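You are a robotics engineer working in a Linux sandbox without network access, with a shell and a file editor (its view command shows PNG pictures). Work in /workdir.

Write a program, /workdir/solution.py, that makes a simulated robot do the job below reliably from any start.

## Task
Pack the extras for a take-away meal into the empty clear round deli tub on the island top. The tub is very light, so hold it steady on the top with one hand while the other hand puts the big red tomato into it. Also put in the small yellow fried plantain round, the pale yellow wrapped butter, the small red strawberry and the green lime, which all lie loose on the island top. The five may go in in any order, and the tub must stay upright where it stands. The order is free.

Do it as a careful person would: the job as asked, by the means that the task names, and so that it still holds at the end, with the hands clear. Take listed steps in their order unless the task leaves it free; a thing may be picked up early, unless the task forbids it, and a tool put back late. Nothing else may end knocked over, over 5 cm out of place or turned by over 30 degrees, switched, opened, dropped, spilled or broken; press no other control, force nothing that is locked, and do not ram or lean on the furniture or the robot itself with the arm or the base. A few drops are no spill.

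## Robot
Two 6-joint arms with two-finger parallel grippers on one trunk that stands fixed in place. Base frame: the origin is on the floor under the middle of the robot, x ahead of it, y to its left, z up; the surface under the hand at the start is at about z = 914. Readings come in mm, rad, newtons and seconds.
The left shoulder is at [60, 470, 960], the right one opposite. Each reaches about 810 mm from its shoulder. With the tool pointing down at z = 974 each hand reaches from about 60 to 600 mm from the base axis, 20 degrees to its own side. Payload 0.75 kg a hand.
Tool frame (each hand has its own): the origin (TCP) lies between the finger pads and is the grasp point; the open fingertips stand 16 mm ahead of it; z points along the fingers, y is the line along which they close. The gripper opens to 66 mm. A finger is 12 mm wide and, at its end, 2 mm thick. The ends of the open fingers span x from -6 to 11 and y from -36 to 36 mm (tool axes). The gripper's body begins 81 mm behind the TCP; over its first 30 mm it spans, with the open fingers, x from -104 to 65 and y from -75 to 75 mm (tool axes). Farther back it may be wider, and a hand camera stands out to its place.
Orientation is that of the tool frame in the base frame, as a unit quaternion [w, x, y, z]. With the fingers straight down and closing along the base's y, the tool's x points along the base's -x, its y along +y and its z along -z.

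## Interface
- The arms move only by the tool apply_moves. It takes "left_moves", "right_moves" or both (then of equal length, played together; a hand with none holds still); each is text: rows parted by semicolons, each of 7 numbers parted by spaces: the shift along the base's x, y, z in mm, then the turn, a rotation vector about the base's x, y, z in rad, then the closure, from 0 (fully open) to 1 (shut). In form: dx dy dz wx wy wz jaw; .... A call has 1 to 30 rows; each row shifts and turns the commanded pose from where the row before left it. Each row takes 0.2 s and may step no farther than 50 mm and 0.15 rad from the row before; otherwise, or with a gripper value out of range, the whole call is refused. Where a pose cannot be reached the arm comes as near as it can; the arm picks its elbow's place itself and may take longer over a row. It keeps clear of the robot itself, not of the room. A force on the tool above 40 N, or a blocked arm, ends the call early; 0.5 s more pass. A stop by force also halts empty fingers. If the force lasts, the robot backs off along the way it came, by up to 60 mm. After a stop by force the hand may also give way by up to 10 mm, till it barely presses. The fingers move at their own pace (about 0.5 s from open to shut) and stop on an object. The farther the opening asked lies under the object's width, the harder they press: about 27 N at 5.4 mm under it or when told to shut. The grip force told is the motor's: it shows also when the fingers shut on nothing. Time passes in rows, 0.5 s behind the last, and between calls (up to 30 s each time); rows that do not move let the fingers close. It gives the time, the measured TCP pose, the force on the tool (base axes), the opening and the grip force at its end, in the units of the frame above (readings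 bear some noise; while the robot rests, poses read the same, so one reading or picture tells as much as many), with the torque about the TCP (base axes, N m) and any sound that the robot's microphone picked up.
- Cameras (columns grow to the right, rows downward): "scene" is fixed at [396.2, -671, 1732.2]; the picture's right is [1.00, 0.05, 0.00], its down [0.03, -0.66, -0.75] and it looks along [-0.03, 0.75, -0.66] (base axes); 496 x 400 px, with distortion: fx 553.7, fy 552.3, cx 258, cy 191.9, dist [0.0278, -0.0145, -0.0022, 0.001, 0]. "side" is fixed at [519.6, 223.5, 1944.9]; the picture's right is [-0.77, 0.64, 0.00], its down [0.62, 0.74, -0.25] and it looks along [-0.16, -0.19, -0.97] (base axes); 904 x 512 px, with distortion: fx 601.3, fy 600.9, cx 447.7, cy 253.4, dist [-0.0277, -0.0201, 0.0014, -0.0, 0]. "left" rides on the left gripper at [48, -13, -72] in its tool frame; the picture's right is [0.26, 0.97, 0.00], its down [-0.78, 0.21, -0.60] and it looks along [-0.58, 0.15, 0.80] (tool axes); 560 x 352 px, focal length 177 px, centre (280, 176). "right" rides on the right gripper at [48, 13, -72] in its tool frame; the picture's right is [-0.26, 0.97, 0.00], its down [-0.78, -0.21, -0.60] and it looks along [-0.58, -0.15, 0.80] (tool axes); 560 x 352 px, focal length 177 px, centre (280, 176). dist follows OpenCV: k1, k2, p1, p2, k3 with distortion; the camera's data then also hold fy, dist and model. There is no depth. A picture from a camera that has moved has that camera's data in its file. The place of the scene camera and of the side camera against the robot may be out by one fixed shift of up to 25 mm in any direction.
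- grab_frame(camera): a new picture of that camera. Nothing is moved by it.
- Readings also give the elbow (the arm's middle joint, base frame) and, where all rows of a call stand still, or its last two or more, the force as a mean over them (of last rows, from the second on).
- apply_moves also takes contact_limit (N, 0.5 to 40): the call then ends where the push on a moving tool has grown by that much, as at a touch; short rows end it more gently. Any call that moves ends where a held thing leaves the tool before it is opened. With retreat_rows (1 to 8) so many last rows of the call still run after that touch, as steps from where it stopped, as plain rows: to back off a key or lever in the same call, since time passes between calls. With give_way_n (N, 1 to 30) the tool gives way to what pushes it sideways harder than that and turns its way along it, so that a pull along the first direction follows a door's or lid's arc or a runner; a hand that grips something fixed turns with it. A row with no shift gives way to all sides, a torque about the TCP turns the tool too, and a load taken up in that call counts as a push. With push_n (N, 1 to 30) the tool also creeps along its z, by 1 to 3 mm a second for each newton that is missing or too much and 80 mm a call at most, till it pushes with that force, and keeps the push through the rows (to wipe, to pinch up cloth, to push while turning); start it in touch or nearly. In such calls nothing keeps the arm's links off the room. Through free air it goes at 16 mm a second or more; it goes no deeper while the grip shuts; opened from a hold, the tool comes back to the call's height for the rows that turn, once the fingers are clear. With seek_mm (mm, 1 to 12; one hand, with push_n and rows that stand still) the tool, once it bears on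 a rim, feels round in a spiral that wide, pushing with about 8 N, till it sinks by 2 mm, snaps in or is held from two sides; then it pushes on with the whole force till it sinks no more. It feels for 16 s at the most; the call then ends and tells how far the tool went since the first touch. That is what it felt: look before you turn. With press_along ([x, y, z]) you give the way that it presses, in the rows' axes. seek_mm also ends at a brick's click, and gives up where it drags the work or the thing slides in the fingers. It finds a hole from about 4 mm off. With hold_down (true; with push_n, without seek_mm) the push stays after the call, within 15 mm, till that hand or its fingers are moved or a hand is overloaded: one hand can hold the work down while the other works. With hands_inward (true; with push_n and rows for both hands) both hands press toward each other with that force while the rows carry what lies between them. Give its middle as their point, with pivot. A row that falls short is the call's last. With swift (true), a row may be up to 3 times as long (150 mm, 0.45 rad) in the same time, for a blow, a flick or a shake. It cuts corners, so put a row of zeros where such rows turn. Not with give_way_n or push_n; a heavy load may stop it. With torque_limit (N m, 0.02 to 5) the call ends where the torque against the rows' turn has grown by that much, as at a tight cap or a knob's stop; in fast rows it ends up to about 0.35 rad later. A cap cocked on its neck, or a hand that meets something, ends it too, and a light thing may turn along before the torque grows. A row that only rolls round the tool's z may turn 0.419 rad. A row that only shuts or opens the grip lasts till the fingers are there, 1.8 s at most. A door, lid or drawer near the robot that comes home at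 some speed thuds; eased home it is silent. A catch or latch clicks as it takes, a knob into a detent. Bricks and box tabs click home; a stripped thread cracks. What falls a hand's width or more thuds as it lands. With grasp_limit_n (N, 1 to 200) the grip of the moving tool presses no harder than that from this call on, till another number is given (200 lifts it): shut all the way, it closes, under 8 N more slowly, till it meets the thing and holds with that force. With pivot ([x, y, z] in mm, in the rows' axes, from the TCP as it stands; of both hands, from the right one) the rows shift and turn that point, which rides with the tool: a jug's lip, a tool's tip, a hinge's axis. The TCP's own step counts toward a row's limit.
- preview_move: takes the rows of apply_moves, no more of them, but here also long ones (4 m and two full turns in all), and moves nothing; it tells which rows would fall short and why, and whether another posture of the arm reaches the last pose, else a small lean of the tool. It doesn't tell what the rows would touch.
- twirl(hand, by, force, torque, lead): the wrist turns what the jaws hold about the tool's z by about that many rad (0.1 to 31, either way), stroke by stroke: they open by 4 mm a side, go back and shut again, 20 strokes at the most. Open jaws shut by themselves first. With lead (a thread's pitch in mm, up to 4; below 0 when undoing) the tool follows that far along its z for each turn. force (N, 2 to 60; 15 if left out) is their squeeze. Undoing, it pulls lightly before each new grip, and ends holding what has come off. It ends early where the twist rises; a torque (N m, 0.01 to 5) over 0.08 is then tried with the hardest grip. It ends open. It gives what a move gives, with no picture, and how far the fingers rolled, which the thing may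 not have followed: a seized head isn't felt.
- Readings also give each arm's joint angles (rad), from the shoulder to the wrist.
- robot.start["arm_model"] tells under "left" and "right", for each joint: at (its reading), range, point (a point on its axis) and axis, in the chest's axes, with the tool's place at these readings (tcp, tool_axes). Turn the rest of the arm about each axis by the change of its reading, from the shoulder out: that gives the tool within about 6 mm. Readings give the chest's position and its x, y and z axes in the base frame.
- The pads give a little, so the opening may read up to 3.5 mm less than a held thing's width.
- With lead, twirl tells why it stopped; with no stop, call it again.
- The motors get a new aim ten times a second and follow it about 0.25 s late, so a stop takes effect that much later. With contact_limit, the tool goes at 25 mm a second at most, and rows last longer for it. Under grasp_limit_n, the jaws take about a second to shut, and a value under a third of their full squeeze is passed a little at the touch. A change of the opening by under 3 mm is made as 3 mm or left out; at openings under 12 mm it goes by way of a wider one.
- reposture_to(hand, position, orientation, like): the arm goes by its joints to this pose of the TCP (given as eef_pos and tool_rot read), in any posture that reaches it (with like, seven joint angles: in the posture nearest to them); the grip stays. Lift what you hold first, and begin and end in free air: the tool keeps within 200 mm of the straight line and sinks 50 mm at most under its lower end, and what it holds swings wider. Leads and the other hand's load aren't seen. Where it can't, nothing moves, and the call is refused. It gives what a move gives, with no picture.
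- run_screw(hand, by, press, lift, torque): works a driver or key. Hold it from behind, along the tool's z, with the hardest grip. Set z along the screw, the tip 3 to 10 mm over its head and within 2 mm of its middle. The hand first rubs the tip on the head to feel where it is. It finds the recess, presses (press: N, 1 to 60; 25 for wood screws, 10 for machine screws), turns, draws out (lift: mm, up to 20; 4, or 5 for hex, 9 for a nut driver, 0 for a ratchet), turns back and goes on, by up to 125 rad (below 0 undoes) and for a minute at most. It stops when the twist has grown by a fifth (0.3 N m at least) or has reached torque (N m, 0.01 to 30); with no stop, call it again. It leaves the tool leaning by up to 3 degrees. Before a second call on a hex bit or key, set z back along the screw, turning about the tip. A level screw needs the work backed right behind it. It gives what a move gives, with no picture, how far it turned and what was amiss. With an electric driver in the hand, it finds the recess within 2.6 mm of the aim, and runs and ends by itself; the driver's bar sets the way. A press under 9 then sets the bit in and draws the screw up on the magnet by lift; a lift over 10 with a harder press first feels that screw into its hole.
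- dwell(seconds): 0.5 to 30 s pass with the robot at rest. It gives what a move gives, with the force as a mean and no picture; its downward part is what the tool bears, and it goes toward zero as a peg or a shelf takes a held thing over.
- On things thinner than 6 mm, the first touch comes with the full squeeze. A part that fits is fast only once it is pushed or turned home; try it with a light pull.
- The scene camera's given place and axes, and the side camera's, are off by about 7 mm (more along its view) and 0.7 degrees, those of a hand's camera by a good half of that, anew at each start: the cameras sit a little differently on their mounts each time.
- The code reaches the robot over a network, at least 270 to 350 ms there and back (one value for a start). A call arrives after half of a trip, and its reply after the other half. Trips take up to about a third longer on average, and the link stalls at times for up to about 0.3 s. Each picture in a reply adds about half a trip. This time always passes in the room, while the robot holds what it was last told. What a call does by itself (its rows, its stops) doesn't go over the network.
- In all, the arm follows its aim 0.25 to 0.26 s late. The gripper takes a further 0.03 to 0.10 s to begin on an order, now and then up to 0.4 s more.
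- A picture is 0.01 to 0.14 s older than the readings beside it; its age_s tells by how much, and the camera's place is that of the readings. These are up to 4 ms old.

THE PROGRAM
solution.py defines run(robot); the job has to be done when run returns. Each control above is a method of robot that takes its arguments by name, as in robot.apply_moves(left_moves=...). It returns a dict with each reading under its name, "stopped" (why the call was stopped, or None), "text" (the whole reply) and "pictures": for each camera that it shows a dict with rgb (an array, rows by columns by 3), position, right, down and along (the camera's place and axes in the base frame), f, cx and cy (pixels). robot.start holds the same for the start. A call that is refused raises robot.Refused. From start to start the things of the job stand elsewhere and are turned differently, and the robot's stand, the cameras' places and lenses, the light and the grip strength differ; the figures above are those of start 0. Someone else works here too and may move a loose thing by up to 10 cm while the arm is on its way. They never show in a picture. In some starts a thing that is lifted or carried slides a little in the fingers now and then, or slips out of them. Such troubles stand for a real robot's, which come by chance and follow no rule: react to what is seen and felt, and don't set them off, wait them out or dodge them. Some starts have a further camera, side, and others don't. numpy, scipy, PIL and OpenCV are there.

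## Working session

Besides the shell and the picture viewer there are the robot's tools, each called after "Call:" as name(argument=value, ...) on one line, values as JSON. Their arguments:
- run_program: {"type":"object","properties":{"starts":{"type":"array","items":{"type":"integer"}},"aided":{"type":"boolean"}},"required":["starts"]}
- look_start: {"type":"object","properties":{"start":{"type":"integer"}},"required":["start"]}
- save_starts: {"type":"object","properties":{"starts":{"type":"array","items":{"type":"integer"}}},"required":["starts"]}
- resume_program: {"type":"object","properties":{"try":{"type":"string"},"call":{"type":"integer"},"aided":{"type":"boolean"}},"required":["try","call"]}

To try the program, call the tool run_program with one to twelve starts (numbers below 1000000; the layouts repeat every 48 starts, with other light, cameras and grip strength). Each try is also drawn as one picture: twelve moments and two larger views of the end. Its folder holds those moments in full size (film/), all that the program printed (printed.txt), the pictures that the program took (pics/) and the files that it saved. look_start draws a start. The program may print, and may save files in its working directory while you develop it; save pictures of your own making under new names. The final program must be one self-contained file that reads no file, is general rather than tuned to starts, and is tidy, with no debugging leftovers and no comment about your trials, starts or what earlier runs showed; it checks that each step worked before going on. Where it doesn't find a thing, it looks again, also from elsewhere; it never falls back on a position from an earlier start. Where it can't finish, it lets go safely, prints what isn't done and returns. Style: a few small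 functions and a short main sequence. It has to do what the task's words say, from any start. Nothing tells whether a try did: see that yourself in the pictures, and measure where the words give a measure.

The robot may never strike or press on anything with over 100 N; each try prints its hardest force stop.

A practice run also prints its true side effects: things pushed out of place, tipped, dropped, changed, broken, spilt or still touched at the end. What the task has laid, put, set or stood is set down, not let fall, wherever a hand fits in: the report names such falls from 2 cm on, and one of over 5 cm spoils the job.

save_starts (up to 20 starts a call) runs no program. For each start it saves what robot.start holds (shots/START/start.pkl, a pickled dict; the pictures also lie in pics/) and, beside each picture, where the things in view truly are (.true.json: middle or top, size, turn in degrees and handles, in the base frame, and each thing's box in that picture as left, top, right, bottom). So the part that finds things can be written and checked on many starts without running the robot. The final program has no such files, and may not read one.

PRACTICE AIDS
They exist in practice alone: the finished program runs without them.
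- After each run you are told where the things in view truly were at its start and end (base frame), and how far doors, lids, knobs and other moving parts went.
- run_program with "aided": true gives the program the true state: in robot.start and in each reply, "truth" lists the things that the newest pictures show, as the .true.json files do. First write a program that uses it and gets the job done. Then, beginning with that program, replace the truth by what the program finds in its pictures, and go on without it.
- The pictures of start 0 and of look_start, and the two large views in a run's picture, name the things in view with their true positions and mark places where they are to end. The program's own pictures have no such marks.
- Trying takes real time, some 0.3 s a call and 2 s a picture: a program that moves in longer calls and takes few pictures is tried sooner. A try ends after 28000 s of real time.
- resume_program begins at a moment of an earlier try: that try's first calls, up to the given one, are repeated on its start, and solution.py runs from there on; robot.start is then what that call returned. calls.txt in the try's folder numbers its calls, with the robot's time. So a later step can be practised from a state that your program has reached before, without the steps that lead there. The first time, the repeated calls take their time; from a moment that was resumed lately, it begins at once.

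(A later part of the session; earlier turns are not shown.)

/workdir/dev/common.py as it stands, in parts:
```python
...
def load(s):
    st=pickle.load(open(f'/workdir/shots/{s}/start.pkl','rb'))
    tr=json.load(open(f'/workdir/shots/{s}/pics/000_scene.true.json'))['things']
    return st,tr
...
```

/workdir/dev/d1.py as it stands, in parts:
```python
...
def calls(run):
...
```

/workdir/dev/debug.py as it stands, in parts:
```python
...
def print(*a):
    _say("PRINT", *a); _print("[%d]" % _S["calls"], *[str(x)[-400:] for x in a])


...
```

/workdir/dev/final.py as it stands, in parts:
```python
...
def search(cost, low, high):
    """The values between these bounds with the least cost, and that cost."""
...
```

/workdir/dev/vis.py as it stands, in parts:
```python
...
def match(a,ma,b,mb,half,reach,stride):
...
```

View /workdir/runs/021_start18/film.png

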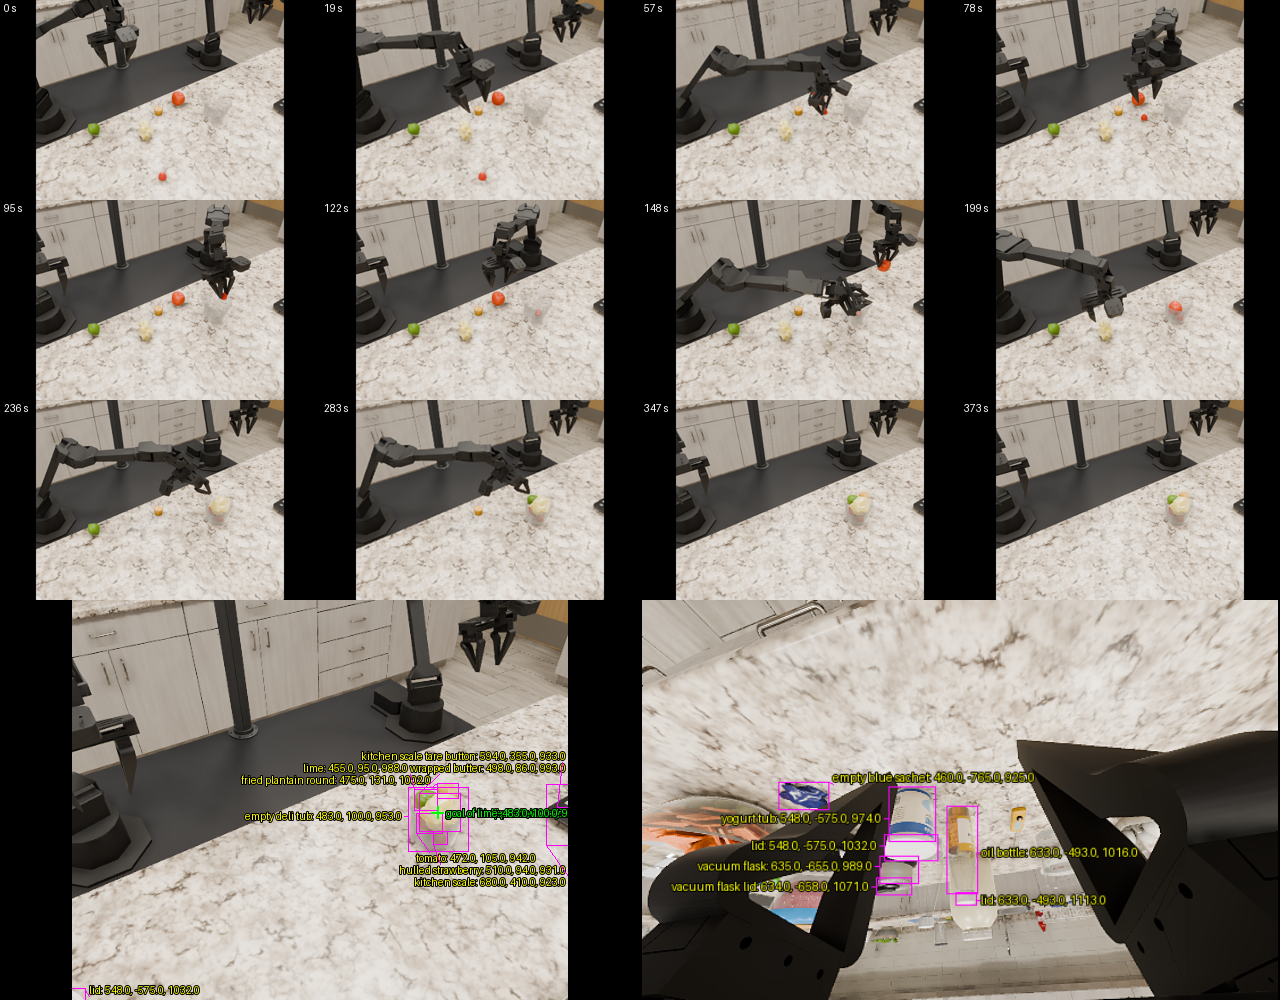

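```bash
cd /workdir/dev; cat sim.py; cat sv.sh
```

```text
import os,sys,time
os.environ['OMP_NUM_THREADS']=os.environ['OPENBLAS_NUM_THREADS']='1'
import numpy as np
PK={}; exec(open('pk2.py').read().split("if __name__=='__main__'")[0].replace("exec(open('pk.py').read().split(\"if __name__\")[0])",open('pk.py').read().split("if __name__")[0]),PK)
exec(open('p1.py').read().split("if __name__")[0])
cv2.setNumThreads(1)
np.set_printoptions(precision=0,suppress=True,linewidth=220)
KEY=dict(tomato='T',strawberry='S',butter='B',plantain='P',lime='L')
def body(food,frame,tub):
    F=frame@pose([0,0,-3 if food.name=='butter' else 0],turn(UP*np.pi/2) if food.name=='butter' else np.eye(3))
    return F[:3,3]-[*tub,TOP],F[:3,:3]
def unbody(food,c,r,tub):
    return pose(c+[*tub,TOP],r)@np.linalg.inv(pose([0,0,-3 if food.name=='butter' else 0],turn(UP*np.pi/2) if food.name=='butter' else np.eye(3)))
import pickle,hashlib
_pg=plan_grasp
def plan_grasp(arm,food,H,like=None):
    key='/tmp/gc/'+hashlib.md5(repr((arm.side,food.name,food.frame.round(1).tolist(),food.in_hand.tolist(),GV)).encode()).hexdigest()
    if os.path.exists(key):
        try: return pickle.load(open(key,'rb'))
        except Exception: pass
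    r=_pg(arm,food,H); os.makedirs('/tmp/gc',exist_ok=True); pickle.dump(r,open(key,'wb')); return r
FALLS=[]; GV=0; PITCHED=''; PITCHES=(-.8,-.4,0,.4,.8)
def plan_pitched(arm,food,heights,p):
    key='/tmp/gc/'+hashlib.md5(repr((arm.side,food.name,food.frame.round(1).tolist(),food.in_hand.tolist(),p,'p')).encode()).hexdigest()
    if os.path.exists(key):
        try: return pickle.load(open(key,'rb'))
        except Exception: pass
    points, heights = hand_points(66), widened(heights, 7)
    def frames(values):
        axes = tool_axes(values)
        tool = pose(food.frame[:3, 3] - axes @ food.in_hand, axes)
        return raised(tool, np.maximum(TOP + 5 - placed(tool, TIPS)[..., 2].min(-1), 0))
    def cost(values):
        tool = frames(values)
        width = 2 * np.linalg.norm(tool[:, :3, 1] @ food.frame[:3, :3] * food.half, axis=1)
        return (awkwardness(arm, tool, 25) + 5 * np.maximum(sunk(tool, points, heights), 0) + 40*np.abs(tool[:,2,0]-np.sin(p))
                + 2 * (width - 2 * food.half[0]) * (food.half[1] > 1.1 * food.half[0]) + 30 * np.abs(tool[:, 2, 1]))
    values, least = search(cost, [-0.8, -1, -2.7], [1, 1, 2.7])
    r=frames(values), least; pickle.dump(r,open(key,'wb')); return r
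def LOWERING(a,f,g,tub,H,order,byk): return Lowering(a,f,g,tub,H)
def simulate(s,order,mu=0.6,verbose=False):
    arms,foods,tub=setup(s); rng=np.random.default_rng(s)
    byk={KEY[f.name]:f for f in foods}; names,C,R_=[],[],[]; mem={}; info=[]; falls={}
    for k in order:
        f=byk[k]; H=relief(tub,[g for g in foods if g is not f])
        plans={a:plan_grasp(a,f,H) for a in arms}
        nominal=pose(f.in_hand,tool_axes([0,0,np.pi/2]))
        arm=min(arms,key=lambda a:LOWERING(a,f,nominal,tub,H,order,byk).best()[2]+8*(plans[a][1]>HOPELESS)); other=arms[arm is arms[0]]
        grasp,cost=plans[arm]; hand=''
        if cost>HOPELESS:
            hand='*'; g2=plans[other][0]; other.load=f; other.grip=np.linalg.inv(g2)@f.frame; other.read=g2
            f.frame=plan_handover(other,arm,H,np.pad(np.ones((450,700),np.uint8),((100,150),(300,300))))@other.grip; other.load=None
            grasp,cost=plan_grasp(arm,f,H)
        if k in PITCHED:
            opts=[]
            for p in PITCHES:
                g,c=plan_pitched(arm,f,H,p)
                if c<HOPELESS: opts.append((0.5*c+LOWERING(arm,f,np.linalg.inv(g)@f.frame,tub,H,order,byk).best()[2],p,g))
            if opts: _,p,grasp=min(opts,key=lambda o:o[0]); hand+='p%+d'%round(p*10)
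        grip=np.linalg.inv(grasp)@f.frame; low=LOWERING(arm,f,grip,tub,H,order,byk); hold=None; extra=''
        if k=='T':
            hold=None
        tool,gap,c=low.best(hold)
        c0,r0=body(f,tool@grip,tub); c0=c0+np.r_[rng.normal(size=2)*2,0]
        r0=turn(rng.normal(size=3)*0.06)@r0
        for _ in range(30):
            W=PK['SH'][k]@r0.T+c0; rr=np.hypot(*W.T[:2]); d=np.where(W[:,2]<78,rr-PK['rad'](W[:,2]),-9); j=d.argmax()
            if d[j]<0.2: break
            c0[:2]-=W[j,:2]/rr[j]*0.5
        PK['HI']={kk:(PK['SH'][kk]@q.T@PK['D'].T).max(0)+PK['D']@c for kk,c,q in zip(names,C,R_)}
        c0[2]=max(c0[2],min(PK['rest'](k,r0,c0[:2],names,C,R_),c0[2]+12))
        if k=='B': extra=' roll%3.0f pitch%3.0f'%(np.degrees(np.arcsin(r0[2,1]*-np.sign(r0[:2,1]@c0[:2]))),np.degrees(np.arcsin(abs(r0[2,0]))))
        names.append(k); C.append(c0.copy()); R_.append(r0); mem=PK['dem'](names,C,R_,mu,mem=mem)
        falls[k]=c0[2]-C[-1][2]
        for kk,cc,rr in zip(names,C,R_): byk[kk].frame=unbody(byk[kk],cc,rr,tub)
        info.append('%s%s%s b%4.0f r%2.0f z%3.0f l%2.0f>%2.0f%s'%(k,arm.side[0],hand or ' ',np.degrees(np.angle(complex(*c0[:2])/complex(*(tub-min(arms,key=lambda a:np.linalg.norm(tub-a.shoulder[:2])).shoulder[:2])))),np.hypot(*c0[:2]),c0[2],np.degrees(np.arccos(-tool[2,2])),C[-1][2],extra))
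    z={k:(c+r@[0,0,6*(k=='B')])[2] for k,c,r in zip(names,C,R_)}
    print('%2d'%s,[int(np.linalg.norm(tub-a.shoulder[:2])) for a in arms],' | '.join(info),'|| Br%2.0f'%np.hypot(*C[names.index('B')][:2]),np.array([z[k] for k in 'TSBPL']),flush=True)
    FALLS.append([falls[k] for k in 'TSBPL'])
    return [z[k] for k in 'TSBPL']
if __name__=='__main__':
    for x in sys.argv[3:]: exec(open(x).read() if x.endswith('.py') else x)
    out=np.array([simulate(s,sys.argv[1]) for s in eval(sys.argv[2])])
    print('median',np.median(out,0),'mean max %.1f'%out.max(1).mean(),'max pct',np.percentile(out.max(1),[25,50,75,90,100]),'LP',np.percentile(out[:,3:].max(1),[50,75,90,100]),'falls',np.median(FALLS,0),np.percentile(FALLS,95,axis=0))
#!/bin/sh
# sv.sh variant.py "code1" "code2" ... : two at a time
v=$1; shift; i=0
for c in "$@"; do i=$((i+1)); (python3 sim.py ${ORDER:-STBLP} "${STARTS:-range(0,24)}" $v "$c" > /tmp/v$i.txt 2>&1; echo "$c: $(tail -1 /tmp/v$i.txt)") & [ $((i%2)) = 0 ] && wait; done; wait
```

```bash
cd /workdir; ls start0 start0/pics runs/021_start18 runs/021_start18/film; grep -il goal start0/pics/*.json shots/0/pics/* 2>/dev/null; python3 -c "
import cv2
a=cv2.imread('start0/pics/000_side.png'); print(a.shape)
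import numpy as np
m=(a[...,1]>200)&(a[...,0]<90)&(a[...,2]<90)
ys,xs=np.nonzero(m); print(xs.min(),xs.max(),ys.min(),ys.max())
c=a[max(ys.min()-40,0):ys.max()+40,max(xs.min()-40,0):xs.max()+40]
cv2.imwrite('/tmp/g.png',cv2.resize(c,None,fx=3,fy=3,interpolation=cv2.INTER_CUBIC))"
```

```text
runs/021_start18:
calls.pkl
calls.txt
film
film.png
log.pkl
log.txt
pics
printed.txt
solution.py

runs/021_start18/film:
00_0s.png
01_19s.png
02_57s.png
03_78s.png
04_95s.png
05_122s.png
06_148s.png
07_199s.png
08_236s.png
09_283s.png
10_347s.png
11_373s.png

start0:
pics

start0/pics:
000_left.json
000_left.png
000_right.json
000_right.png
000_scene.json
000_scene.png
000_side.json
000_side.png
(512, 904, 3)
414 642 372 385
```

View /tmp/g.png

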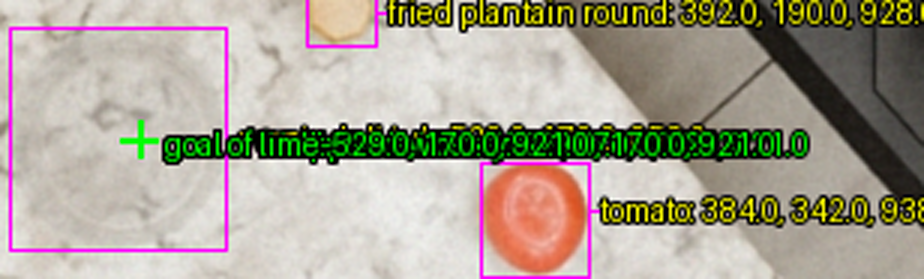

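```bash
cd /workdir/dev; cat > e2.py <<'E'
# per placement: planned, true at release, true after, estimated after
import pickle,sys,glob,re,numpy as np
np.set_printoptions(precision=0,suppress=True,linewidth=220)
for run in sorted(glob.glob('/workdir/runs/'+sys.argv[1]+'*'),key=lambda r:(r.split('_')[0],int(r.split('start')[1]))):
    start,C=pickle.load(open(run+'/calls.pkl','rb'))
    L=open(run+'/log.txt').read().split('\n')
    T=C[-1][3]; tub=np.array(T['deli tub']['centre'][:2])
    P={n:np.array(T[n]['centre'])-[*tub,914] for n in ('strawberry','tomato','butter','lime','plantain')}
    b0=np.angle(complex(*P['butter'][:2]))
    out=run.split('/')[-1][2:].replace('start','')+' '
    for n in P:
        a=np.degrees(np.angle(complex(*P[n][:2])*np.exp(-1j*b0)))
        out+='| %s a%4.0f r%2.0f z%2.0f '%(n[0],a,np.hypot(*P[n][:2]),P[n][2])
        if n in('butter','plantain'): out+='t%3d '%T[n]['tilt']
        if n=='butter': out+='y%3.0f '%((T[n]['yaw']-np.degrees(b0))%180-90)
    last=[l for l in L if '] tub [' in l][-1]
    est=re.findall(r'IN\[([^\]]*)\]',last)
    print(out,'est dz',np.array([float(e.split()[2])-P[n][2] for e,n in zip(est,P)])[2:])
E
python3 e2.py 019; python3 e2.py 020; python3 e2.py 021
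```

```text
9_0 | s a -23 r33 z19 | t a-128 r12 z32 | b a   0 r24 z84 t 29 y-11 | l a 141 r31 z66 | p a-138 r30 z78 t 50  est dz [2. 8. 0.]
9_1 | s a  22 r28 z17 | t a-152 r14 z28 | b a   0 r17 z79 t 44 y 50 | l a-158 r27 z72 | p a 131 r39 z93 t 59  est dz [-3.  3.  0.]
9_3 | s a  68 r30 z17 | t a-148 r12 z28 | b a   0 r23 z67 t 67 y 40 | l a 164 r29 z74 | p a-109 r30 z64 t 21  est dz [19. -1. -1.]
9_4 | s a -10 r29 z17 | t a 162 r12 z28 | b a   0 r26 z73 t 22 y 12 | l a 160 r29 z73 | p a-105 r29 z67 t 17  est dz [-3.  1.  6.]
9_5 | s a  30 r27 z17 | t a-149 r17 z28 | b a   0 r13 z74 t 92 y 10 | l a 171 r35 z88 | p a  89 r35 z88 t 42  est dz [5. 0. 0.]
9_6 | s a  48 r26 z15 | t a-134 r14 z28 | b a   0 r24 z75 t 21 y  8 | l a-152 r26 z73 | p a 126 r32 z85 t 48  est dz [-6.  2. -2.]
9_17 | s a -19 r30 z19 | t a-168 r14 z32 | b a   0 r25 z74 t 31 y 12 | l a 165 r28 z75 | p a-101 r32 z76 t 56  est dz [1. 1. 6.]
9_20 | s a  46 r26 z15 | t a-171 r15 z28 | b a   0 r21 z76 t 80 y 19 | l a-170 r26 z71 | p a 100 r27 z77 t103  est dz [6. 1. 3.]
0_1 | s a 178 r27 z17 | t a -27 r11 z28 | b a   0 r24 z82 t 15 y-10 | l a 157 r27 z66 | p a-129 r33 z85 t 50  est dz [ 3. -1.  1.]
0_5 | s a  55 r27 z17 | t a-169 r17 z29 | b a   0 r27 z74 t 72 y 25 | l a-103 r25 z65 | p a 135 r30 z63 t 23  est dz [1. 0. 3.]
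0_6 | s a -32 r26 z19 | t a 153 r11 z28 | b a   0 r24 z74 t 25 y 15 | l a-141 r29 z68 | p a 133 r31 z69 t 13  est dz [-7.  2.  4.]
0_7 | s a -89 r27 z17 | t a 131 r16 z29 | b a  -0 r16 z79 t 15 y 56 | l a-132 r30 z87 | p a 141 r40 z89 t 26  est dz [6. 5. 6.]
0_9 | s a -17 r26 z17 | t a 131 r17 z29 | b a   0 r26 z63 t114 y 14 | l a-155 r25 z67 | p a 113 r32 z79 t 34  est dz [ 6. -1. -2.]
0_11 | s a  75 r28 z17 | t a-150 r16 z32 | b a   0 r18 z74 t 49 y 46 | l a-154 r29 z79 | p a 132 r35 z87 t 28  est dz [ 1.  1. -2.]
0_13 | s a  84 r28 z17 | t a-140 r16 z35 | b a   0 r23 z83 t 25 y-10 | l a 169 r28 z76 | p a  99 r38 z87 t 36  est dz [-6.  2. -4.]
0_21 | s a -33 r23 z15 | t a 178 r14 z31 | b a   0 r25 z71 t 39 y -4 | l a-155 r28 z79 | p a 118 r30 z76 t 54  est dz [-6.  0.  1.]
0_23 | s a  60 r31 z16 | t a-156 r12 z28 | b a   0 r26 z74 t 24 y  8 | l a 159 r28 z68 | p a-107 r30 z71 t107  est dz [-1.  2.  4.]
0_33 | s a -14 r30 z16 | t a 147 r13 z29 | b a  -0 r28 z79 t 27 y  9 | l a-146 r28 z67 | p a 119 r29 z78 t 15  est dz [0. 2. 0.]
0_34 | s a  84 r29 z15 | t a-127 r13 z28 | b a  -0 r 9 z73 t112 y-42 | l a 141 r36 z89 | p a-147 r37 z92 t 50  est dz [10. -1.  6.]
0_36 | s a  83 r30 z17 | t a-147 r16 z28 | b a  -0 r26 z75 t 27 y -8 | l a 131 r28 z67 | p a-145 r30 z73 t 63  est dz [-7.  3.  0.]
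1_10 | s a  44 r28 z19 | t a-126 r14 z28 | b a   0 r25 z75 t 51 y 30 | l a 156 r28 z78 | p a -90 r28 z65 t 21  est dz [-1.  1.  2.]
1_12 | s a -64 r28 z17 | t a 122 r12 z28 | b a   0 r29 z86 t 81 y-44 | l a-119 r22 z67 | p a 137 r28 z65 t  8  est dz [3. 3. 0.]
1_14 | s a  44 r31 z19 | t a-162 r17 z28 | b a   0 r26 z76 t 31 y -5 | l a 146 r30 z67 | p a-125 r30 z75 t 63  est dz [-5.  4.  2.]
1_16 | s a  29 r28 z17 | t a-170 r16 z28 | b a   0 r25 z76 t 20 y -7 | l a 138 r28 z70 | p a-132 r29 z70 t 64  est dz [-7.  3.  1.]
1_18 | s a  30 r28 z17 | t a-161 r12 z28 | b a   0 r21 z79 t 64 y 62 | l a-127 r28 z74 | p a 147 r32 z88 t 62  est dz [ 0. -2.  8.]
1_19 | s a  71 r28 z17 | t a-128 r13 z28 | b a  -0 r26 z76 t 24 y -9 | l a 134 r29 z68 | p a-138 r30 z70 t 80  est dz [-6.  5.  2.]
1_22 | s a -22 r29 z17 | t a 153 r12 z29 | b a   0 r27 z75 t 26 y 10 | l a-112 r31 z65 | p a 133 r30 z73 t 11  est dz [-5.  7.  2.]
1_24 | s a -64 r28 z17 | t a-172 r17 z34 | b a   0 r26 z72 t 34 y  2 | l a 143 r29 z72 | p a-127 r31 z81 t 46  est dz [ 5.  4. -1.]
1_25 | s a -49 r31 z19 | t a 137 r16 z28 | b a  -0 r24 z63 t111 y 15 | l a-177 r28 z67 | p a-112 r36 z88 t 25  est dz [ 2.  0. -2.]
1_26 | s a-173 r26 z19 | t a  21 r13 z28 | b a   0 r23 z83 t  8 y -1 | l a 175 r27 z55 | p a-123 r30 z78 t 47  est dz [-7. -5.  2.]
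1_27 | s a -61 r29 z17 | t a 176 r16 z28 | b a   0 r24 z71 t 36 y -3 | l a-153 r27 z75 | p a 120 r31 z84 t 32  est dz [ 5.  4. -1.]
1_28 | s a  12 r30 z18 | t a 131 r17 z28 | b a   0 r26 z74 t 27 y 13 | l a-121 r30 z62 | p a 151 r30 z65 t 17  est dz [-3.  5.  7.]
```

```bash
cd /workdir/dev; cat pk.py | head -60; echo -----; cat pk2.py | head -70
```

```text
import numpy as np, sys, time
from scipy.spatial.transform import Rotation as Rt
np.set_printoptions(precision=0,suppress=True,linewidth=200)
def fib(n):
    z=np.linspace(-1,1,n+2)[1:-1]; a=2.39996*np.arange(n); r=np.sqrt(1-z*z); return np.c_[r*np.cos(a),r*np.sin(a),z]
U=fib(200)
def sq(h,p): return U/(np.abs(U)**p).sum(1)[:,None]**(1/p)*h
def tomato():
    r=np.hypot(U[:,0],U[:,1]); P=U/((r**2.5+np.abs(U[:,2])**2.5)**(1/2.5))[:,None]*[29.3,28.5,24.5]
    P[:,:2]*=(1+0.08*np.minimum(P[:,2]-6,0)/24)[:,None]; return P
def butter():
    return np.load("/workdir/dev/butter_pts.npy")+[0,0,6]
def butter0():
    P=sq(np.array([37,24.5,31]),2.15); P[:,:2]*=(1-0.10*np.maximum(P[:,2]+8,0)/31)[:,None]; return P
a=np.arange(8)*np.pi/4; b=np.arange(12)*np.pi/6
SH=dict(T=tomato(),B=butter(),L=U*[21.5,24.5,20.5],P=np.array([[19*np.cos(t),19*np.sin(t),z] for t in a for z in (-14,14)]),
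  S=np.array([[r*np.cos(t),r*np.sin(t),z] for t in b for r,z in((10,-13),(13,-6),(12,3),(7,10),(2,13))]))
MASS=dict(T=90,B=50,L=45,P=25,S=10)
D=np.float32(fib(1500))
def rad(z): return 41+(np.minimum(z,78)-5)*11/73
WALL=np.array([[np.cos(t),np.sin(t),0] for t in np.arange(24)*np.pi/12])
RING=np.r_[[np.r_[52*w[:2],78] for w in np.array([[np.cos(t),np.sin(t),0] for t in np.arange(72)*np.pi/36])]]
def relax(names,C,R,iters=500,g=0.02,free=None,lock=(),weights=None,noise=0.0,rng=None):
    C=[c.copy() for c in C]; R=[r.copy() for r in R]; n=len(names); V=np.zeros((n,6))
    for it in range(iters):
        P=[SH[k]@r.T for k,r in zip(names,R)]
        S=[np.float32(p)@D.T for p in P]; hi=[s.max(0)+D@c for s,c in zip(S,C)]; lo=[s.min(0)+D@c for s,c in zip(S,C)]
        F=np.zeros((n,6)); pen=0
        for i in range(n):
            F[i,2]-=g*(weights(names[i],C[i][2]) if weights else MASS[names[i]]/40)
            W=P[i]+C[i]; r=np.hypot(W[:,0],W[:,1])+1e-9
            d=np.where(W[:,2]<80,r-rad(W[:,2]),np.minimum(r-52-(W[:,2]-80)*1.0,9)); m=d>0
            if m.any():
                nn=np.c_[-W[m,:2]/r[m,None],np.where(W[m,2]<80,.15,1.)]; f=nn*(d[m]*d[m].max()/d[m].sum())[:,None]
                F[i,:3]+=f.sum(0); F[i,3:]+=np.cross(P[i][m],f).sum(0); pen=max(pen,d.max())
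            d=5-W[:,2]; m=d>0
            if m.any():
                f=np.outer(d[m]*d[m].max()/d[m].sum(),[0,0,1]); F[i,:3]+=f.sum(0); F[i,3:]+=np.cross(P[i][m],f).sum(0)
            for j in range(i):
                o=hi[j]-lo[i]; k=o.argmin()
                if o[k]>0:
                    f=D[k]*o[k]; pi=P[i][S[i][:,k].argmin()]; pj=P[j][S[j][:,k].argmax()]; pen=max(pen,o[k])
                    F[i,:3]+=f; F[i,3:]+=np.cross(pi,f); F[j,:3]-=f; F[j,3:]-=np.cross(pj,f)
        V=0.85*V+0.15*F*[1,1,1,1/400,1/400,1/400]
        if noise: V+=noise*(1-it/iters)*rng.normal(size=V.shape)*[1,1,1,.05,.05,.05]
        for i in range(n):
            C[i]=C[i]+V[i,:3]
            if names[i] not in lock: R[i]=Rt.from_rotvec(V[i,3:]).as_matrix()@R[i]
    return C,R,pen
def show(names,C,R): return ' '.join('%s%s/%d,%d'%(k,c,np.degrees(np.arccos(min(1,abs(r[2,2])))),np.degrees(np.arcsin(min(1,abs(r[2,0]))))) for k,c,r in sorted(zip(names,C,R),key=lambda e:e[1][2]))
if __name__=='__main__':
    rng=np.random.default_rng(int(sys.argv[1])); t0=time.time(); out=[]
    while time.time()-t0<float(sys.argv[2]):
        names=list('TBLPS'); C=[np.r_[rng.uniform(-20,20,2),rng.uniform(20,75)] for k in names]
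        R=[Rt.random(random_state=rng).as_matrix() if rng.random()<.5 else Rt.from_rotvec([0,0,rng.uniform(0,7)]).as_matrix() for k in names]
        C,R,pen=relax(names,C,R,700,0.25,weights=lambda k,z:np.clip(np.exp((z-65)/15),0.2,2),noise=0.05,rng=rng)
        out.append((max(c[2] for c in C),pen,show(names,C,R)))
    out.sort()
    print(len(out),np.percentile([o[0] for o in out],[10,25,50,75,90]))
    for o in out[:22]: print('%.0f %.1f %s'%o)
-----
exec(open('pk.py').read().split("if __name__")[0])
# small DEM with friction
INERT=dict(T=300,B=380,L=200,P=150,S=70)
def dem(names,C,R,mu,steps=450,mem=None):
    n=len(names); V=np.zeros((n,6)); m=np.array([MASS[k]/40 for k in names]); I=m*np.array([INERT[k] for k in names]); g=0.012; K=0.12
    mem={} if mem is None else mem
    for it in range(steps):
        P=[SH[k]@r.T for k,r in zip(names,R)]
        S=[np.float32(p)@D.T for p in P]; hi=[s.max(0)+D@c for s,c in zip(S,C)]; lo=[s.min(0)+D@c for s,c in zip(S,C)]
        F=np.zeros((n,6)); F[:,2]=-g*m; con=[]
        for i in range(n):
            W=P[i]+C[i]; r=np.hypot(W[:,0],W[:,1])+1e-9
            d=np.where(W[:,2]<78,r-rad(W[:,2]),r-52-(W[:,2]-78)*1.0)
            if d.max()>0:
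                sec=np.int32((np.arctan2(W[:,1],W[:,0])+np.pi)/(np.pi/4))
                for s in set(sec[d>0]):
                    k=np.where(sec==s,d,-1).argmax(); nn=np.r_[-W[k,:2]/r[k],.15 if W[k,2]<78 else 1.]; ln=np.linalg.norm(nn)
                    con.append(((i,'w',s),i,-1,W[k],nn/ln,d[k]/ln))
            d=5-W[:,2]
            if d.max()>0:
                w=np.maximum(d,0); con.append(((i,'f'),i,-1,w@W/w.sum(),np.array([0,0,1.]),d.max()))
            for j in range(i):
                o=hi[j]-lo[i]; k=o.argmin()
                if o[k]>0:
                    wi=np.exp(-(S[i][:,k]-S[i][:,k].min())/.7); wj=np.exp((S[j][:,k]-S[j][:,k].max())/.7)
                    pi=wi@P[i]/wi.sum()+C[i]; pj=wj@P[j]/wj.sum()+C[j]
                    p=pj if names[i]=='P' else pi if names[j]=='P' else (pi+pj)/2
                    con.append(((i,j),i,j,p,np.float64(D[k]),o[k]))
        new={}
        for key,i,j,p,nn,d in con:
            v=V[i,:3]+cr(V[i,3:],p-C[i]); me=m[i]
            if j>=0: v=v-V[j,:3]-cr(V[j,3:],p-C[j]); me=min(me,m[j])
            me=max(min(me,1),.4); vn=v@nn; fn=max(K*me*d-0.25*me*vn,0); vt=v-vn*nn
            s=mem.get(key,0)+vt; s=s-(s@nn)*nn; ft=-0.3*K*me*s-0.06*me*vt; l=np.linalg.norm(ft)
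            if l>mu*fn: ft*=mu*fn/l; s=-ft/(0.3*K*me)
            new[key]=s; f=fn*nn+ft
            F[i,:3]+=f; F[i,3:]+=cr(p-C[i],f)
            if j>=0: F[j,:3]-=f; F[j,3:]-=cr(p-C[j],f)
        mem=new
        V=0.995*V+np.c_[F[:,:3]/m[:,None],F[:,3:]/I[:,None]]; V[:,3:]*=0.99
        for i in range(n): C[i]=C[i]+V[i,:3]; R[i]=Rt.from_rotvec(V[i,3:]).as_matrix()@R[i]
        if it>80 and np.abs(V*[1,1,1,20,20,20]).max()<0.006: break
    return mem
def cr(a,b): return np.array([a[1]*b[2]-a[2]*b[1],a[2]*b[0]-a[0]*b[2],a[0]*b[1]-a[1]*b[0]])
UPD=D[:,2]>0.02
def rest(k,r,xy,names,C,R):
    P=SH[k]@r.T; W=P[:,:2]+xy; rr=np.hypot(*W.T)
    z=(np.interp(rr,[41,52,60],[5,78,86])-P[:,2]).max(); lo=(P@D.T).min(0)+D[:,:2]@xy
    for kk,c,q in zip(names,C,R):
        hi=HI[kk]
        if (hi[~UPD&(D[:,2]>-.02)]-lo[~UPD&(D[:,2]>-.02)]).min()>0: z=max(z,((hi-lo)[UPD]/D[UPD,2]).min())
    return z
LOW=dict(S=32,P=36,L=42,T=64,B=55)
def trial(order,rng,mu,ttilt=0,noise=2.0):
    global HI
    names,C,R=[],[],[]; mem={}
    for k in order:
        HI={kk:(SH[kk]@q.T@D.T).max(0)+D@c for kk,c,q in zip(names,C,R)}
        best=None
        for a in rng.uniform(0,1)+np.arange(24)*np.pi/12:
            u=np.array([np.cos(a),np.sin(a)]); r=Rt.from_rotvec([0,0,a+np.pi/2]).as_matrix()
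            if k=='T': r=r@Rt.from_rotvec([np.radians(ttilt),0,0]).as_matrix()
            ext=((SH[k]@r.T)[:,:2]@u).max()
            for rr in np.array([40,43,46,49,52])-ext:
                z=rest(k,r,u*rr,names,C,R); c=max(z,LOW[k]-12)-0.5*rr+rng.normal()*1.0
                if best is None or c<best[0]: best=(c,u*rr,r)
        xy=best[1]+rng.normal(size=2)*noise; r=Rt.from_rotvec(rng.normal(size=3)*.15).as_matrix()@best[2]
        z=max(rest(k,r,xy,names,C,R)+4,LOW[k])
        names.append(k); C.append(np.r_[xy,z]); R.append(r); mem=dem(names,C,R,mu,mem=mem)
    return max(c[2] for c in C),show(names,C,R)
```

```bash
cd /workdir/dev; cat > e3.py <<'E'
# one food: true pose before opening, after opening, after rising, at the end
import pickle,sys,glob,re,numpy as np
np.set_printoptions(precision=0,suppress=True,linewidth=220)
food=sys.argv[2]
for run in sorted(glob.glob('/workdir/runs/'+sys.argv[1]+'*'),key=lambda r:(r.split('_')[0],int(r.split('start')[1]))):
    start,C=pickle.load(open(run+'/calls.pkl','rb'))
    L=open(run+'/log.txt').read().split('\n')
    i=[k for k,l in enumerate(L) if 'check_packed' in l and food in l][-1]
    j=[k for k in range(i) if 'lowered' in L[k] and 'load' in L[k]][-1]
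    n=int(re.match(r'\[ *(\d+)',L[j]).group(1)); m=int(re.match(r'\[ *(\d+)',L[i]).group(1))
    ang=re.search(r'ang (\[.*?\]) err (\[.*?\]).* F (\d+)',L[j])
    out='%-5s %s %-16s dz%5.1f w%2.0f'%(run.split('/')[-1][2:].replace('start',''),L[j].split()[3 if L[j][1]==' ' else 3][0],ang.group(1),float(ang.group(2).strip('[]').split()[2]),C[n-1][2][('left' if 'left' in L[j] else 'right')+'_gripper_width'])
    T=C[n-1][3]; b0=np.angle(complex(*(np.array(T[food]['centre'])-T['deli tub']['centre'])[:2]))
    t=(np.array(T['tomato']['centre'])-T['deli tub']['centre'])[:2]
    out+=' tom a%4.0f '%np.degrees(np.angle(complex(*t)*np.exp(-1j*b0)))
    for k in (n-1,n,m-1,-1):
        T=C[k][3]; p=np.array(T[food]['centre'])-[*T['deli tub']['centre'][:2],914]; b=np.angle(complex(*p[:2]))
        out+='| a%4.0f r%2.0f z%3.0f t%3d y%3.0f '%(np.degrees(np.angle(np.exp(1j*(b-b0)))),np.hypot(*p[:2]),p[2],T[food]['tilt'],(T[food]['yaw']-np.degrees(b))%180-90)
    print(out)
E
for r in 019 020 021; do python3 e3.py $r butter; done
```

```text
9_0   l [16.  6. -3.]    dz  2.1 w46 tom a-147 | a   0 r18 z 92 t 24 y-47 | a -14 r24 z 84 t 31 y-10 | a -14 r24 z 84 t 31 y -9 | a -14 r24 z 84 t 29 y-11 
9_1   r [ 17.  20. -36.] dz  0.8 w43 tom a-172 | a   0 r16 z 88 t 27 y 12 | a  -3 r13 z 79 t 44 y 16 | a -13 r19 z 83 t 27 y 28 | a -28 r17 z 79 t 44 y 50 
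9_3   l [ 19. -33. -16.] dz -2.7 w45 tom a-173 | a   0 r13 z 79 t 51 y 12 | a -13 r14 z 70 t 59 y 29 | a -25 r21 z 68 t 61 y 41 | a -26 r23 z 67 t 67 y 40 
9_4   r [  22.   28. -109.] dz -0.6 w44 tom a 172 | a   0 r16 z 83 t 37 y 58 | a  15 r18 z 78 t 25 y 36 | a  20 r24 z 72 t 30 y  3 | a  14 r26 z 73 t 22 y 12 
9_5   l [ 24. -17.  84.] dz  1.4 w48 tom a-148 | a   0 r14 z 75 t 82 y 25 | a  -1 r15 z 76 t 85 y 20 | a   0 r14 z 76 t 93 y 11 | a   1 r13 z 74 t 92 y 10 
9_6   r [21. 28. 30.]    dz  0.5 w44 tom a-165 | a   0 r16 z 82 t 29 y-56 | a -17 r20 z 80 t 26 y-33 | a -25 r22 z 76 t 18 y -4 | a -35 r24 z 75 t 21 y  8 
9_17  l [ -0.  -8. -13.] dz -0.9 w44 tom a-173 | a   0 r16 z 85 t 12 y-44 | a -13 r21 z 81 t 14 y-16 | a -16 r26 z 74 t 32 y 10 | a -21 r25 z 74 t 31 y 12 
9_20  r [  30.   52. -129.] dz  0.1 w43 tom a-159 | a   0 r22 z 88 t 58 y-25 | a  21 r19 z 76 t 79 y-41 | a  18 r18 z 76 t 79 y-34 | a  15 r21 z 76 t 80 y 19 
0_1   r [  1.  21. -28.] dz -3.5 w44 tom a -27 | a   0 r29 z102 t 20 y -3 | a   5 r23 z 83 t 16 y-10 | a   5 r23 z 82 t 15 y-12 | a  -0 r24 z 82 t 15 y-10 
0_5   r [  30.   44. -109.] dz  1.0 w45 tom a-169 | a   0 r21 z 89 t 62 y 59 | a   0 r24 z 73 t 69 y 36 | a  -1 r25 z 73 t 70 y 35 | a  -2 r27 z 74 t 72 y 25 
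0_6   l [ 15. -34.  14.] dz  0.3 w46 tom a 125 | a   0 r28 z106 t 38 y  5 | a -10 r22 z 76 t 29 y 31 | a   0 r23 z 73 t 32 y 17 | a   3 r24 z 74 t 25 y 15 
0_7   r [ 27.  11. -78.] dz  0.6 w45 tom a  47 | a   0 r30 z105 t 30 y-10 | a -92 r18 z 79 t 25 y 76 | a -92 r18 z 79 t 26 y 76 | a -84 r16 z 79 t 15 y 56 
0_9   l [ 11. -32.  49.] dz -0.7 w44 tom a 117 | a   0 r22 z 81 t 82 y-89 | a  -1 r25 z 63 t114 y 15 | a  -2 r26 z 63 t114 y 15 | a  -2 r26 z 63 t114 y 14 
0_11  r [29. 46. 71.]    dz  2.1 w46 tom a-128 | a   0 r21 z 92 t 54 y 46 | a  12 r18 z 73 t 54 y 53 | a  15 r18 z 73 t 52 y 52 | a  19 r18 z 74 t 49 y 46 
0_13  r [ 1. 37. -1.]    dz  1.3 w44 tom a-110 | a   0 r29 z106 t 38 y -7 | a  49 r20 z 83 t 34 y-39 | a  49 r20 z 83 t 34 y-39 | a  35 r23 z 83 t 25 y-10 
0_21  l [ 26.  23. -26.] dz -0.3 w44 tom a-172 | a   0 r31 z108 t 32 y -0 | a   8 r20 z 75 t 34 y-12 | a   9 r23 z 72 t 42 y  0 | a  19 r25 z 71 t 39 y -4 
0_23  r [ 14.  18. -15.] dz -0.5 w44 tom a -57 | a   0 r29 z106 t 24 y 14 | a  57 r22 z 76 t 24 y-13 | a  57 r22 z 77 t 24 y-13 | a  51 r26 z 74 t 24 y  8 
0_33  l [ 39. -22.  22.] dz  0.6 w40 tom a 148 | a   0 r33 z111 t 36 y-19 | a -16 r22 z 83 t 39 y 15 | a  -6 r26 z 80 t 39 y  8 | a -15 r28 z 79 t 27 y  9 
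0_34  r [20. 30. 74.]    dz -1.8 w51 tom a -39 | a   0 r 6 z 91 t108 y 56 | a  87 r 5 z 74 t105 y-26 | a  99 r 6 z 74 t106 y-43 | a  88 r 9 z 73 t112 y-42 
0_36  l [ 18. -32. -77.] dz  1.7 w37 tom a-132 | a   0 r24 z112 t 29 y -8 | a   2 r25 z 75 t 28 y -7 | a   2 r25 z 75 t 28 y -7 | a   1 r26 z 75 t 27 y -8 
1_10  r [26. 52. 69.]    dz  2.4 w44 tom a-123 | a   0 r23 z 93 t 55 y 45 | a  12 r17 z 77 t 47 y 35 | a  12 r18 z 78 t 47 y 35 | a  -6 r25 z 75 t 51 y 30 
1_12  l [ -0. -29. -32.] dz  1.3 w40 tom a  94 | a   0 r34 z108 t 33 y-22 | a -11 r25 z 89 t 71 y-40 | a -25 r28 z 86 t 82 y-45 | a -33 r29 z 86 t 81 y-44 
1_14  r [ 22.  37. -28.] dz  1.1 w46 tom a-149 | a   0 r27 z108 t 42 y -0 | a  43 r18 z 79 t 24 y-50 | a  43 r18 z 79 t 24 y-50 | a  13 r26 z 76 t 31 y -5 
1_16  r [ 28.  35. -27.] dz  1.5 w44 tom a-148 | a   0 r26 z107 t 44 y-18 | a  50 r15 z 80 t 10 y-54 | a  56 r15 z 80 t 13 y-58 | a  25 r25 z 76 t 20 y -7 
1_18  r [  24.   52. -106.] dz -1.3 w44 tom a-165 | a   0 r26 z 91 t 56 y 42 | a   3 r20 z 79 t 63 y 60 | a   3 r20 z 80 t 64 y 59 | a   0 r21 z 79 t 64 y 62 
1_19  l [ 20.  14. -35.] dz -2.4 w43 tom a-111 | a   0 r31 z108 t 24 y -1 | a  23 r21 z 77 t 26 y-21 | a  20 r22 z 77 t 24 y-18 | a  17 r26 z 76 t 24 y -9 
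1_22  l [ -7. -28. -16.] dz -2.1 w46 tom a 139 | a   0 r29 z105 t 29 y  6 | a -23 r22 z 77 t 22 y 23 | a -17 r26 z 74 t 27 y  6 | a -19 r27 z 75 t 26 y 10 
1_24  l [ -3. -41.  15.] dz -0.7 w41 tom a-172 | a   0 r27 z109 t 31 y  0 | a -10 r24 z 77 t 28 y  7 | a  -1 r25 z 75 t 35 y  2 | a  -6 r26 z 72 t 34 y  2 
1_25  l [ -3. -43.  56.] dz  2.2 w41 tom a 131 | a   0 r22 z 91 t103 y 42 | a  -4 r25 z 63 t111 y 18 | a  -4 r25 z 62 t110 y 18 | a  -2 r24 z 63 t111 y 15 
1_26  r [ 14.  17. -37.] dz -1.4 w44 tom a  -6 | a   0 r33 z102 t 18 y  6 | a  -2 r23 z 84 t  3 y  4 | a  -2 r23 z 84 t  3 y  4 | a   3 r23 z 83 t  8 y -1 
1_27  l [  9. -26.   3.] dz  0.3 w45 tom a-179 | a   0 r24 z105 t 25 y  9 | a  -4 r20 z 75 t 20 y  7 | a   7 r24 z 72 t 35 y -5 | a  12 r24 z 71 t 36 y -3 
1_28  r [ 32.  33. 124.] dz  1.8 w44 tom a-155 | a   0 r31 z108 t 47 y  5 | a  73 r25 z 73 t 29 y 11 | a  73 r25 z 73 t 29 y 11 | a  70 r26 z 74 t 27 y 13 
```

```bash
cd /workdir/dev; python3 - <<'E'
import pickle
start,C=pickle.load(open('/workdir/runs/021_start18/calls.pkl','rb'))
print(C[-1][3]['butter']); print(C[-1][3]['plantain'])
E
for r in 019 020 021; do python3 e3.py $r plantain; done; tail -32 ../runs/021_start18/calls.txt | cut -c1-60 | head -5; grep -n "check_packed\|== " ../runs/021_start{18,25,27}/log.txt | tail -50 | grep "plantain\|free"
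```

```text
{'name': 'wrapped butter', 'centre': [498.0, 86.0, 993.0], 'size': [75.0, 50.0, 62.0], 'yaw': 109.0, 'tilt': 64, 'foot_top_z': [939.0, 1047.0]}
{'name': 'fried plantain round', 'centre': [475.0, 131.0, 1002.0], 'size': [38.0, 38.0, 28.0], 'yaw': 144.0, 'tilt': 62, 'foot_top_z': [978.0, 1026.0]}
9_0   l [ 17. -14. -31.] dz -4.5 w35 tom a   7 | a   0 r30 z 81 t 46 y 49 | a  -2 r30 z 78 t 50 y 48 | a  -2 r30 z 78 t 50 y 48 | a  -2 r30 z 78 t 50 y 48 
9_1   l [ 30. -22. -59.] dz  1.7 w35 tom a  81 | a   0 r40 z 94 t 47 y 47 | a  -0 r38 z 93 t 59 y 46 | a   2 r39 z 93 t 59 y 55 | a   2 r39 z 93 t 59 y 55 
9_3   l [ 16.  -3. -46.] dz  0.6 w35 tom a -33 | a   0 r33 z 82 t 16 y-62 | a   1 r33 z 81 t 19 y-61 | a   7 r30 z 64 t 21 y-77 | a   7 r30 z 64 t 21 y-77 
9_4   l [16. -4. 12.]    dz -2.2 w36 tom a -93 | a   0 r30 z 78 t 17 y-53 | a   1 r29 z 67 t 17 y-52 | a   1 r29 z 67 t 17 y-52 | a   1 r29 z 67 t 17 y-52 
9_5   l [ 13. -23. -19.] dz  0.3 w36 tom a 124 | a   0 r37 z 93 t 40 y-64 | a  -2 r36 z 89 t 34 y-64 | a  -3 r35 z 88 t 42 y-46 | a  -3 r35 z 88 t 42 y-46 
9_6   r [  14.   53. -106.] dz -0.5 w34 tom a  98 | a   0 r31 z 86 t 55 y 53 | a   0 r32 z 86 t 54 y 54 | a  -2 r32 z 85 t 48 y 85 | a  -2 r32 z 85 t 48 y 85 
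9_17  l [ 1. -8.  5.]    dz  2.2 w34 tom a -69 | a   0 r36 z 88 t 20 y-22 | a   2 r31 z 77 t 51 y-19 | a  -2 r32 z 76 t 56 y-13 | a  -2 r32 z 76 t 56 y-13 
9_20  l [ 32. -36. 118.] dz  1.6 w36 tom a  95 | a   0 r34 z 93 t103 y 51 | a  -2 r30 z 88 t107 y 62 | a   6 r27 z 77 t103 y 53 | a   6 r27 z 77 t103 y 53 
0_1   r [ -8.  39. -78.] dz  2.4 w35 tom a 102 | a   0 r37 z 90 t 39 y 19 | a  -0 r33 z 85 t 52 y 19 | a  -0 r33 z 85 t 50 y 20 | a  -0 r33 z 85 t 50 y 20 
0_5   l [ 14. -17.   8.] dz -1.3 w35 tom a  64 | a   0 r33 z 94 t 34 y 75 | a   3 r31 z 87 t 34 y 70 | a   7 r30 z 63 t 23 y 61 | a   7 r30 z 63 t 23 y 61 
0_6   r [  7.  44. -75.] dz  1.0 w35 tom a  22 | a   0 r35 z 95 t 44 y-42 | a   1 r31 z 69 t 13 y-45 | a   1 r31 z 69 t 13 y-45 | a   1 r31 z 69 t 13 y-45 
0_7   r [ 4. 38. -3.]    dz  1.7 w34 tom a  -2 | a   0 r45 z106 t 37 y-34 | a  -2 r42 z 99 t 27 y-33 | a   9 r40 z 89 t 26 y-31 | a   9 r40 z 89 t 26 y-31 
0_9   l [ 43. -30. -23.] dz  0.5 w34 tom a  15 | a   0 r35 z 91 t 53 y-68 | a  -3 r32 z 79 t 34 y-60 | a  -3 r32 z 79 t 34 y-60 | a  -3 r32 z 79 t 34 y-60 
0_11  r [ 16.  32. -84.] dz  1.8 w35 tom a  72 | a   0 r41 z 99 t 54 y 69 | a  -5 r35 z 90 t 40 y 48 | a  -5 r35 z 87 t 28 y 41 | a  -5 r35 z 87 t 28 y 41 
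0_13  r [  20.   34. -122.] dz  0.2 w35 tom a 126 | a   0 r35 z 99 t 51 y-60 | a   5 r38 z 87 t 38 y-59 | a   5 r38 z 87 t 36 y-59 | a   5 r38 z 87 t 36 y-59 
0_21  l [-20. -31.  22.] dz -0.6 w34 tom a  65 | a   0 r29 z 85 t 42 y-21 | a   2 r31 z 79 t 39 y-22 | a   5 r30 z 76 t 54 y-18 | a   5 r30 z 76 t 54 y-18 
0_23  r [ 31.  36. 104.] dz -0.6 w35 tom a -21 | a   0 r36 z 95 t 48 y-89 | a  17 r26 z 76 t 64 y 61 | a  29 r30 z 71 t107 y 35 | a  29 r30 z 71 t107 y 35 
0_33  l [ 46. -10.  74.] dz -1.5 w34 tom a  21 | a   0 r32 z 97 t 49 y-57 | a   9 r28 z 88 t 27 y-57 | a  -1 r29 z 78 t 15 y-32 | a  -1 r29 z 78 t 15 y-32 
0_34  l [ 11. -41.  85.] dz -0.5 w34 tom a  16 | a   0 r32 z102 t 49 y-35 | a  -4 r37 z 92 t 50 y-37 | a  -4 r37 z 92 t 50 y-37 | a  -4 r37 z 92 t 50 y-37 
0_36  l [  13.  -38. -104.] dz -2.3 w35 tom a  -5 | a   0 r35 z 88 t 40 y-54 | a  -8 r31 z 78 t 49 y-54 | a  -2 r30 z 73 t 63 y-36 | a  -2 r30 z 73 t 63 y-36 
1_10  l [ 11. -15.  18.] dz  1.5 w35 tom a -13 | a   0 r31 z 89 t 19 y-87 | a  23 r28 z 65 t 21 y 33 | a  23 r28 z 65 t 21 y 33 | a  23 r28 z 65 t 21 y 33 
1_12  l [24.  4. 15.]    dz -0.3 w34 tom a -16 | a   0 r30 z 85 t 11 y-73 | a   0 r27 z 65 t  8 y-71 | a  -1 r28 z 65 t  8 y-69 | a  -1 r28 z 65 t  8 y-69 
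1_14  l [ 19. -58.  95.] dz  1.3 w35 tom a -34 | a   0 r34 z 93 t 60 y-32 | a   4 r36 z 90 t 63 y-40 | a   3 r30 z 75 t 63 y-61 | a   3 r30 z 75 t 63 y-61 
1_16  l [ 13. -46.  81.] dz -0.4 w35 tom a -39 | a   0 r31 z 98 t 53 y-16 | a  -2 r29 z 70 t 63 y-20 | a  -2 r29 z 70 t 64 y-20 | a  -2 r29 z 70 t 64 y-20 
1_18  l [ 30. -46. 136.] dz  1.7 w35 tom a  58 | a   0 r31 z 96 t 75 y-15 | a   7 r32 z 88 t 61 y-45 | a   7 r32 z 88 t 62 y-50 | a   7 r32 z 88 t 62 y-50 
1_19  l [  9. -48.  76.] dz  0.8 w35 tom a -19 | a   0 r24 z 96 t 48 y 84 | a -23 r30 z 70 t 80 y-59 | a -23 r30 z 70 t 80 y-60 | a -23 r30 z 70 t 80 y-60 
1_22  l [24. -0. -0.]    dz  0.5 w34 tom a  24 | a   0 r31 z 81 t 24 y 33 | a   7 r31 z 74 t 11 y 27 | a   6 r30 z 73 t 11 y 28 | a   6 r30 z 73 t 11 y 28 
1_24  r [50. -4. -1.]    dz  2.4 w34 tom a -47 | a   0 r34 z101 t 39 y 64 | a  -8 r32 z 81 t 48 y 58 | a  -6 r31 z 81 t 46 y 58 | a  -6 r31 z 81 t 46 y 58 
1_25  l [ -0. -33.  68.] dz  0.4 w35 tom a-110 | a   0 r36 z 91 t 41 y-16 | a   1 r36 z 88 t 26 y-20 | a   1 r36 z 88 t 25 y-20 | a   1 r36 z 88 t 25 y-20 
1_26  l [ 49. -19.   9.] dz  2.3 w34 tom a 143 | a   0 r30 z 99 t 46 y 10 | a   2 r30 z 77 t 50 y-10 | a   0 r30 z 78 t 47 y -4 | a   0 r30 z 78 t 47 y -4 
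1_27  l [  2. -26.  42.] dz -3.6 w35 tom a  56 | a   0 r31 z 84 t 40 y-11 | a  -1 r31 z 81 t 47 y -6 | a   0 r31 z 84 t 32 y-10 | a   0 r31 z 84 t 32 y-10 
1_28  l [  10.  -32. -104.] dz  0.4 w36 tom a -25 | a   0 r34 z 86 t 32 y-30 | a  -5 r30 z 65 t 17 y-22 | a  -5 r30 z 65 t 17 y-22 | a  -5 r30 z 65 t 17 y-22 
177 320.2 s grab_frame
178 321.5 s grab_frame
179 323.8 s apply_moves
180 325.1 s apply_moves
181 326.5 s apply_moves
../runs/021_start18/log.txt:150:[161 283s] == pack plantain
../runs/021_start18/log.txt:172:[186 333s] -- check_packed left plantain
../runs/021_start18/log.txt:176:[189 336s] == free_hands
../runs/021_start25/log.txt:151:[163 286s] == pack plantain
../runs/021_start25/log.txt:173:[187 329s] -- check_packed left plantain
../runs/021_start25/log.txt:177:[190 332s] == free_hands
../runs/021_start27/log.txt:181:[198 324s] == pack plantain
../runs/021_start27/log.txt:202:[219 363s] -- check_packed left plantain
../runs/021_start27/log.txt:206:[222 366s] == free_hands
```

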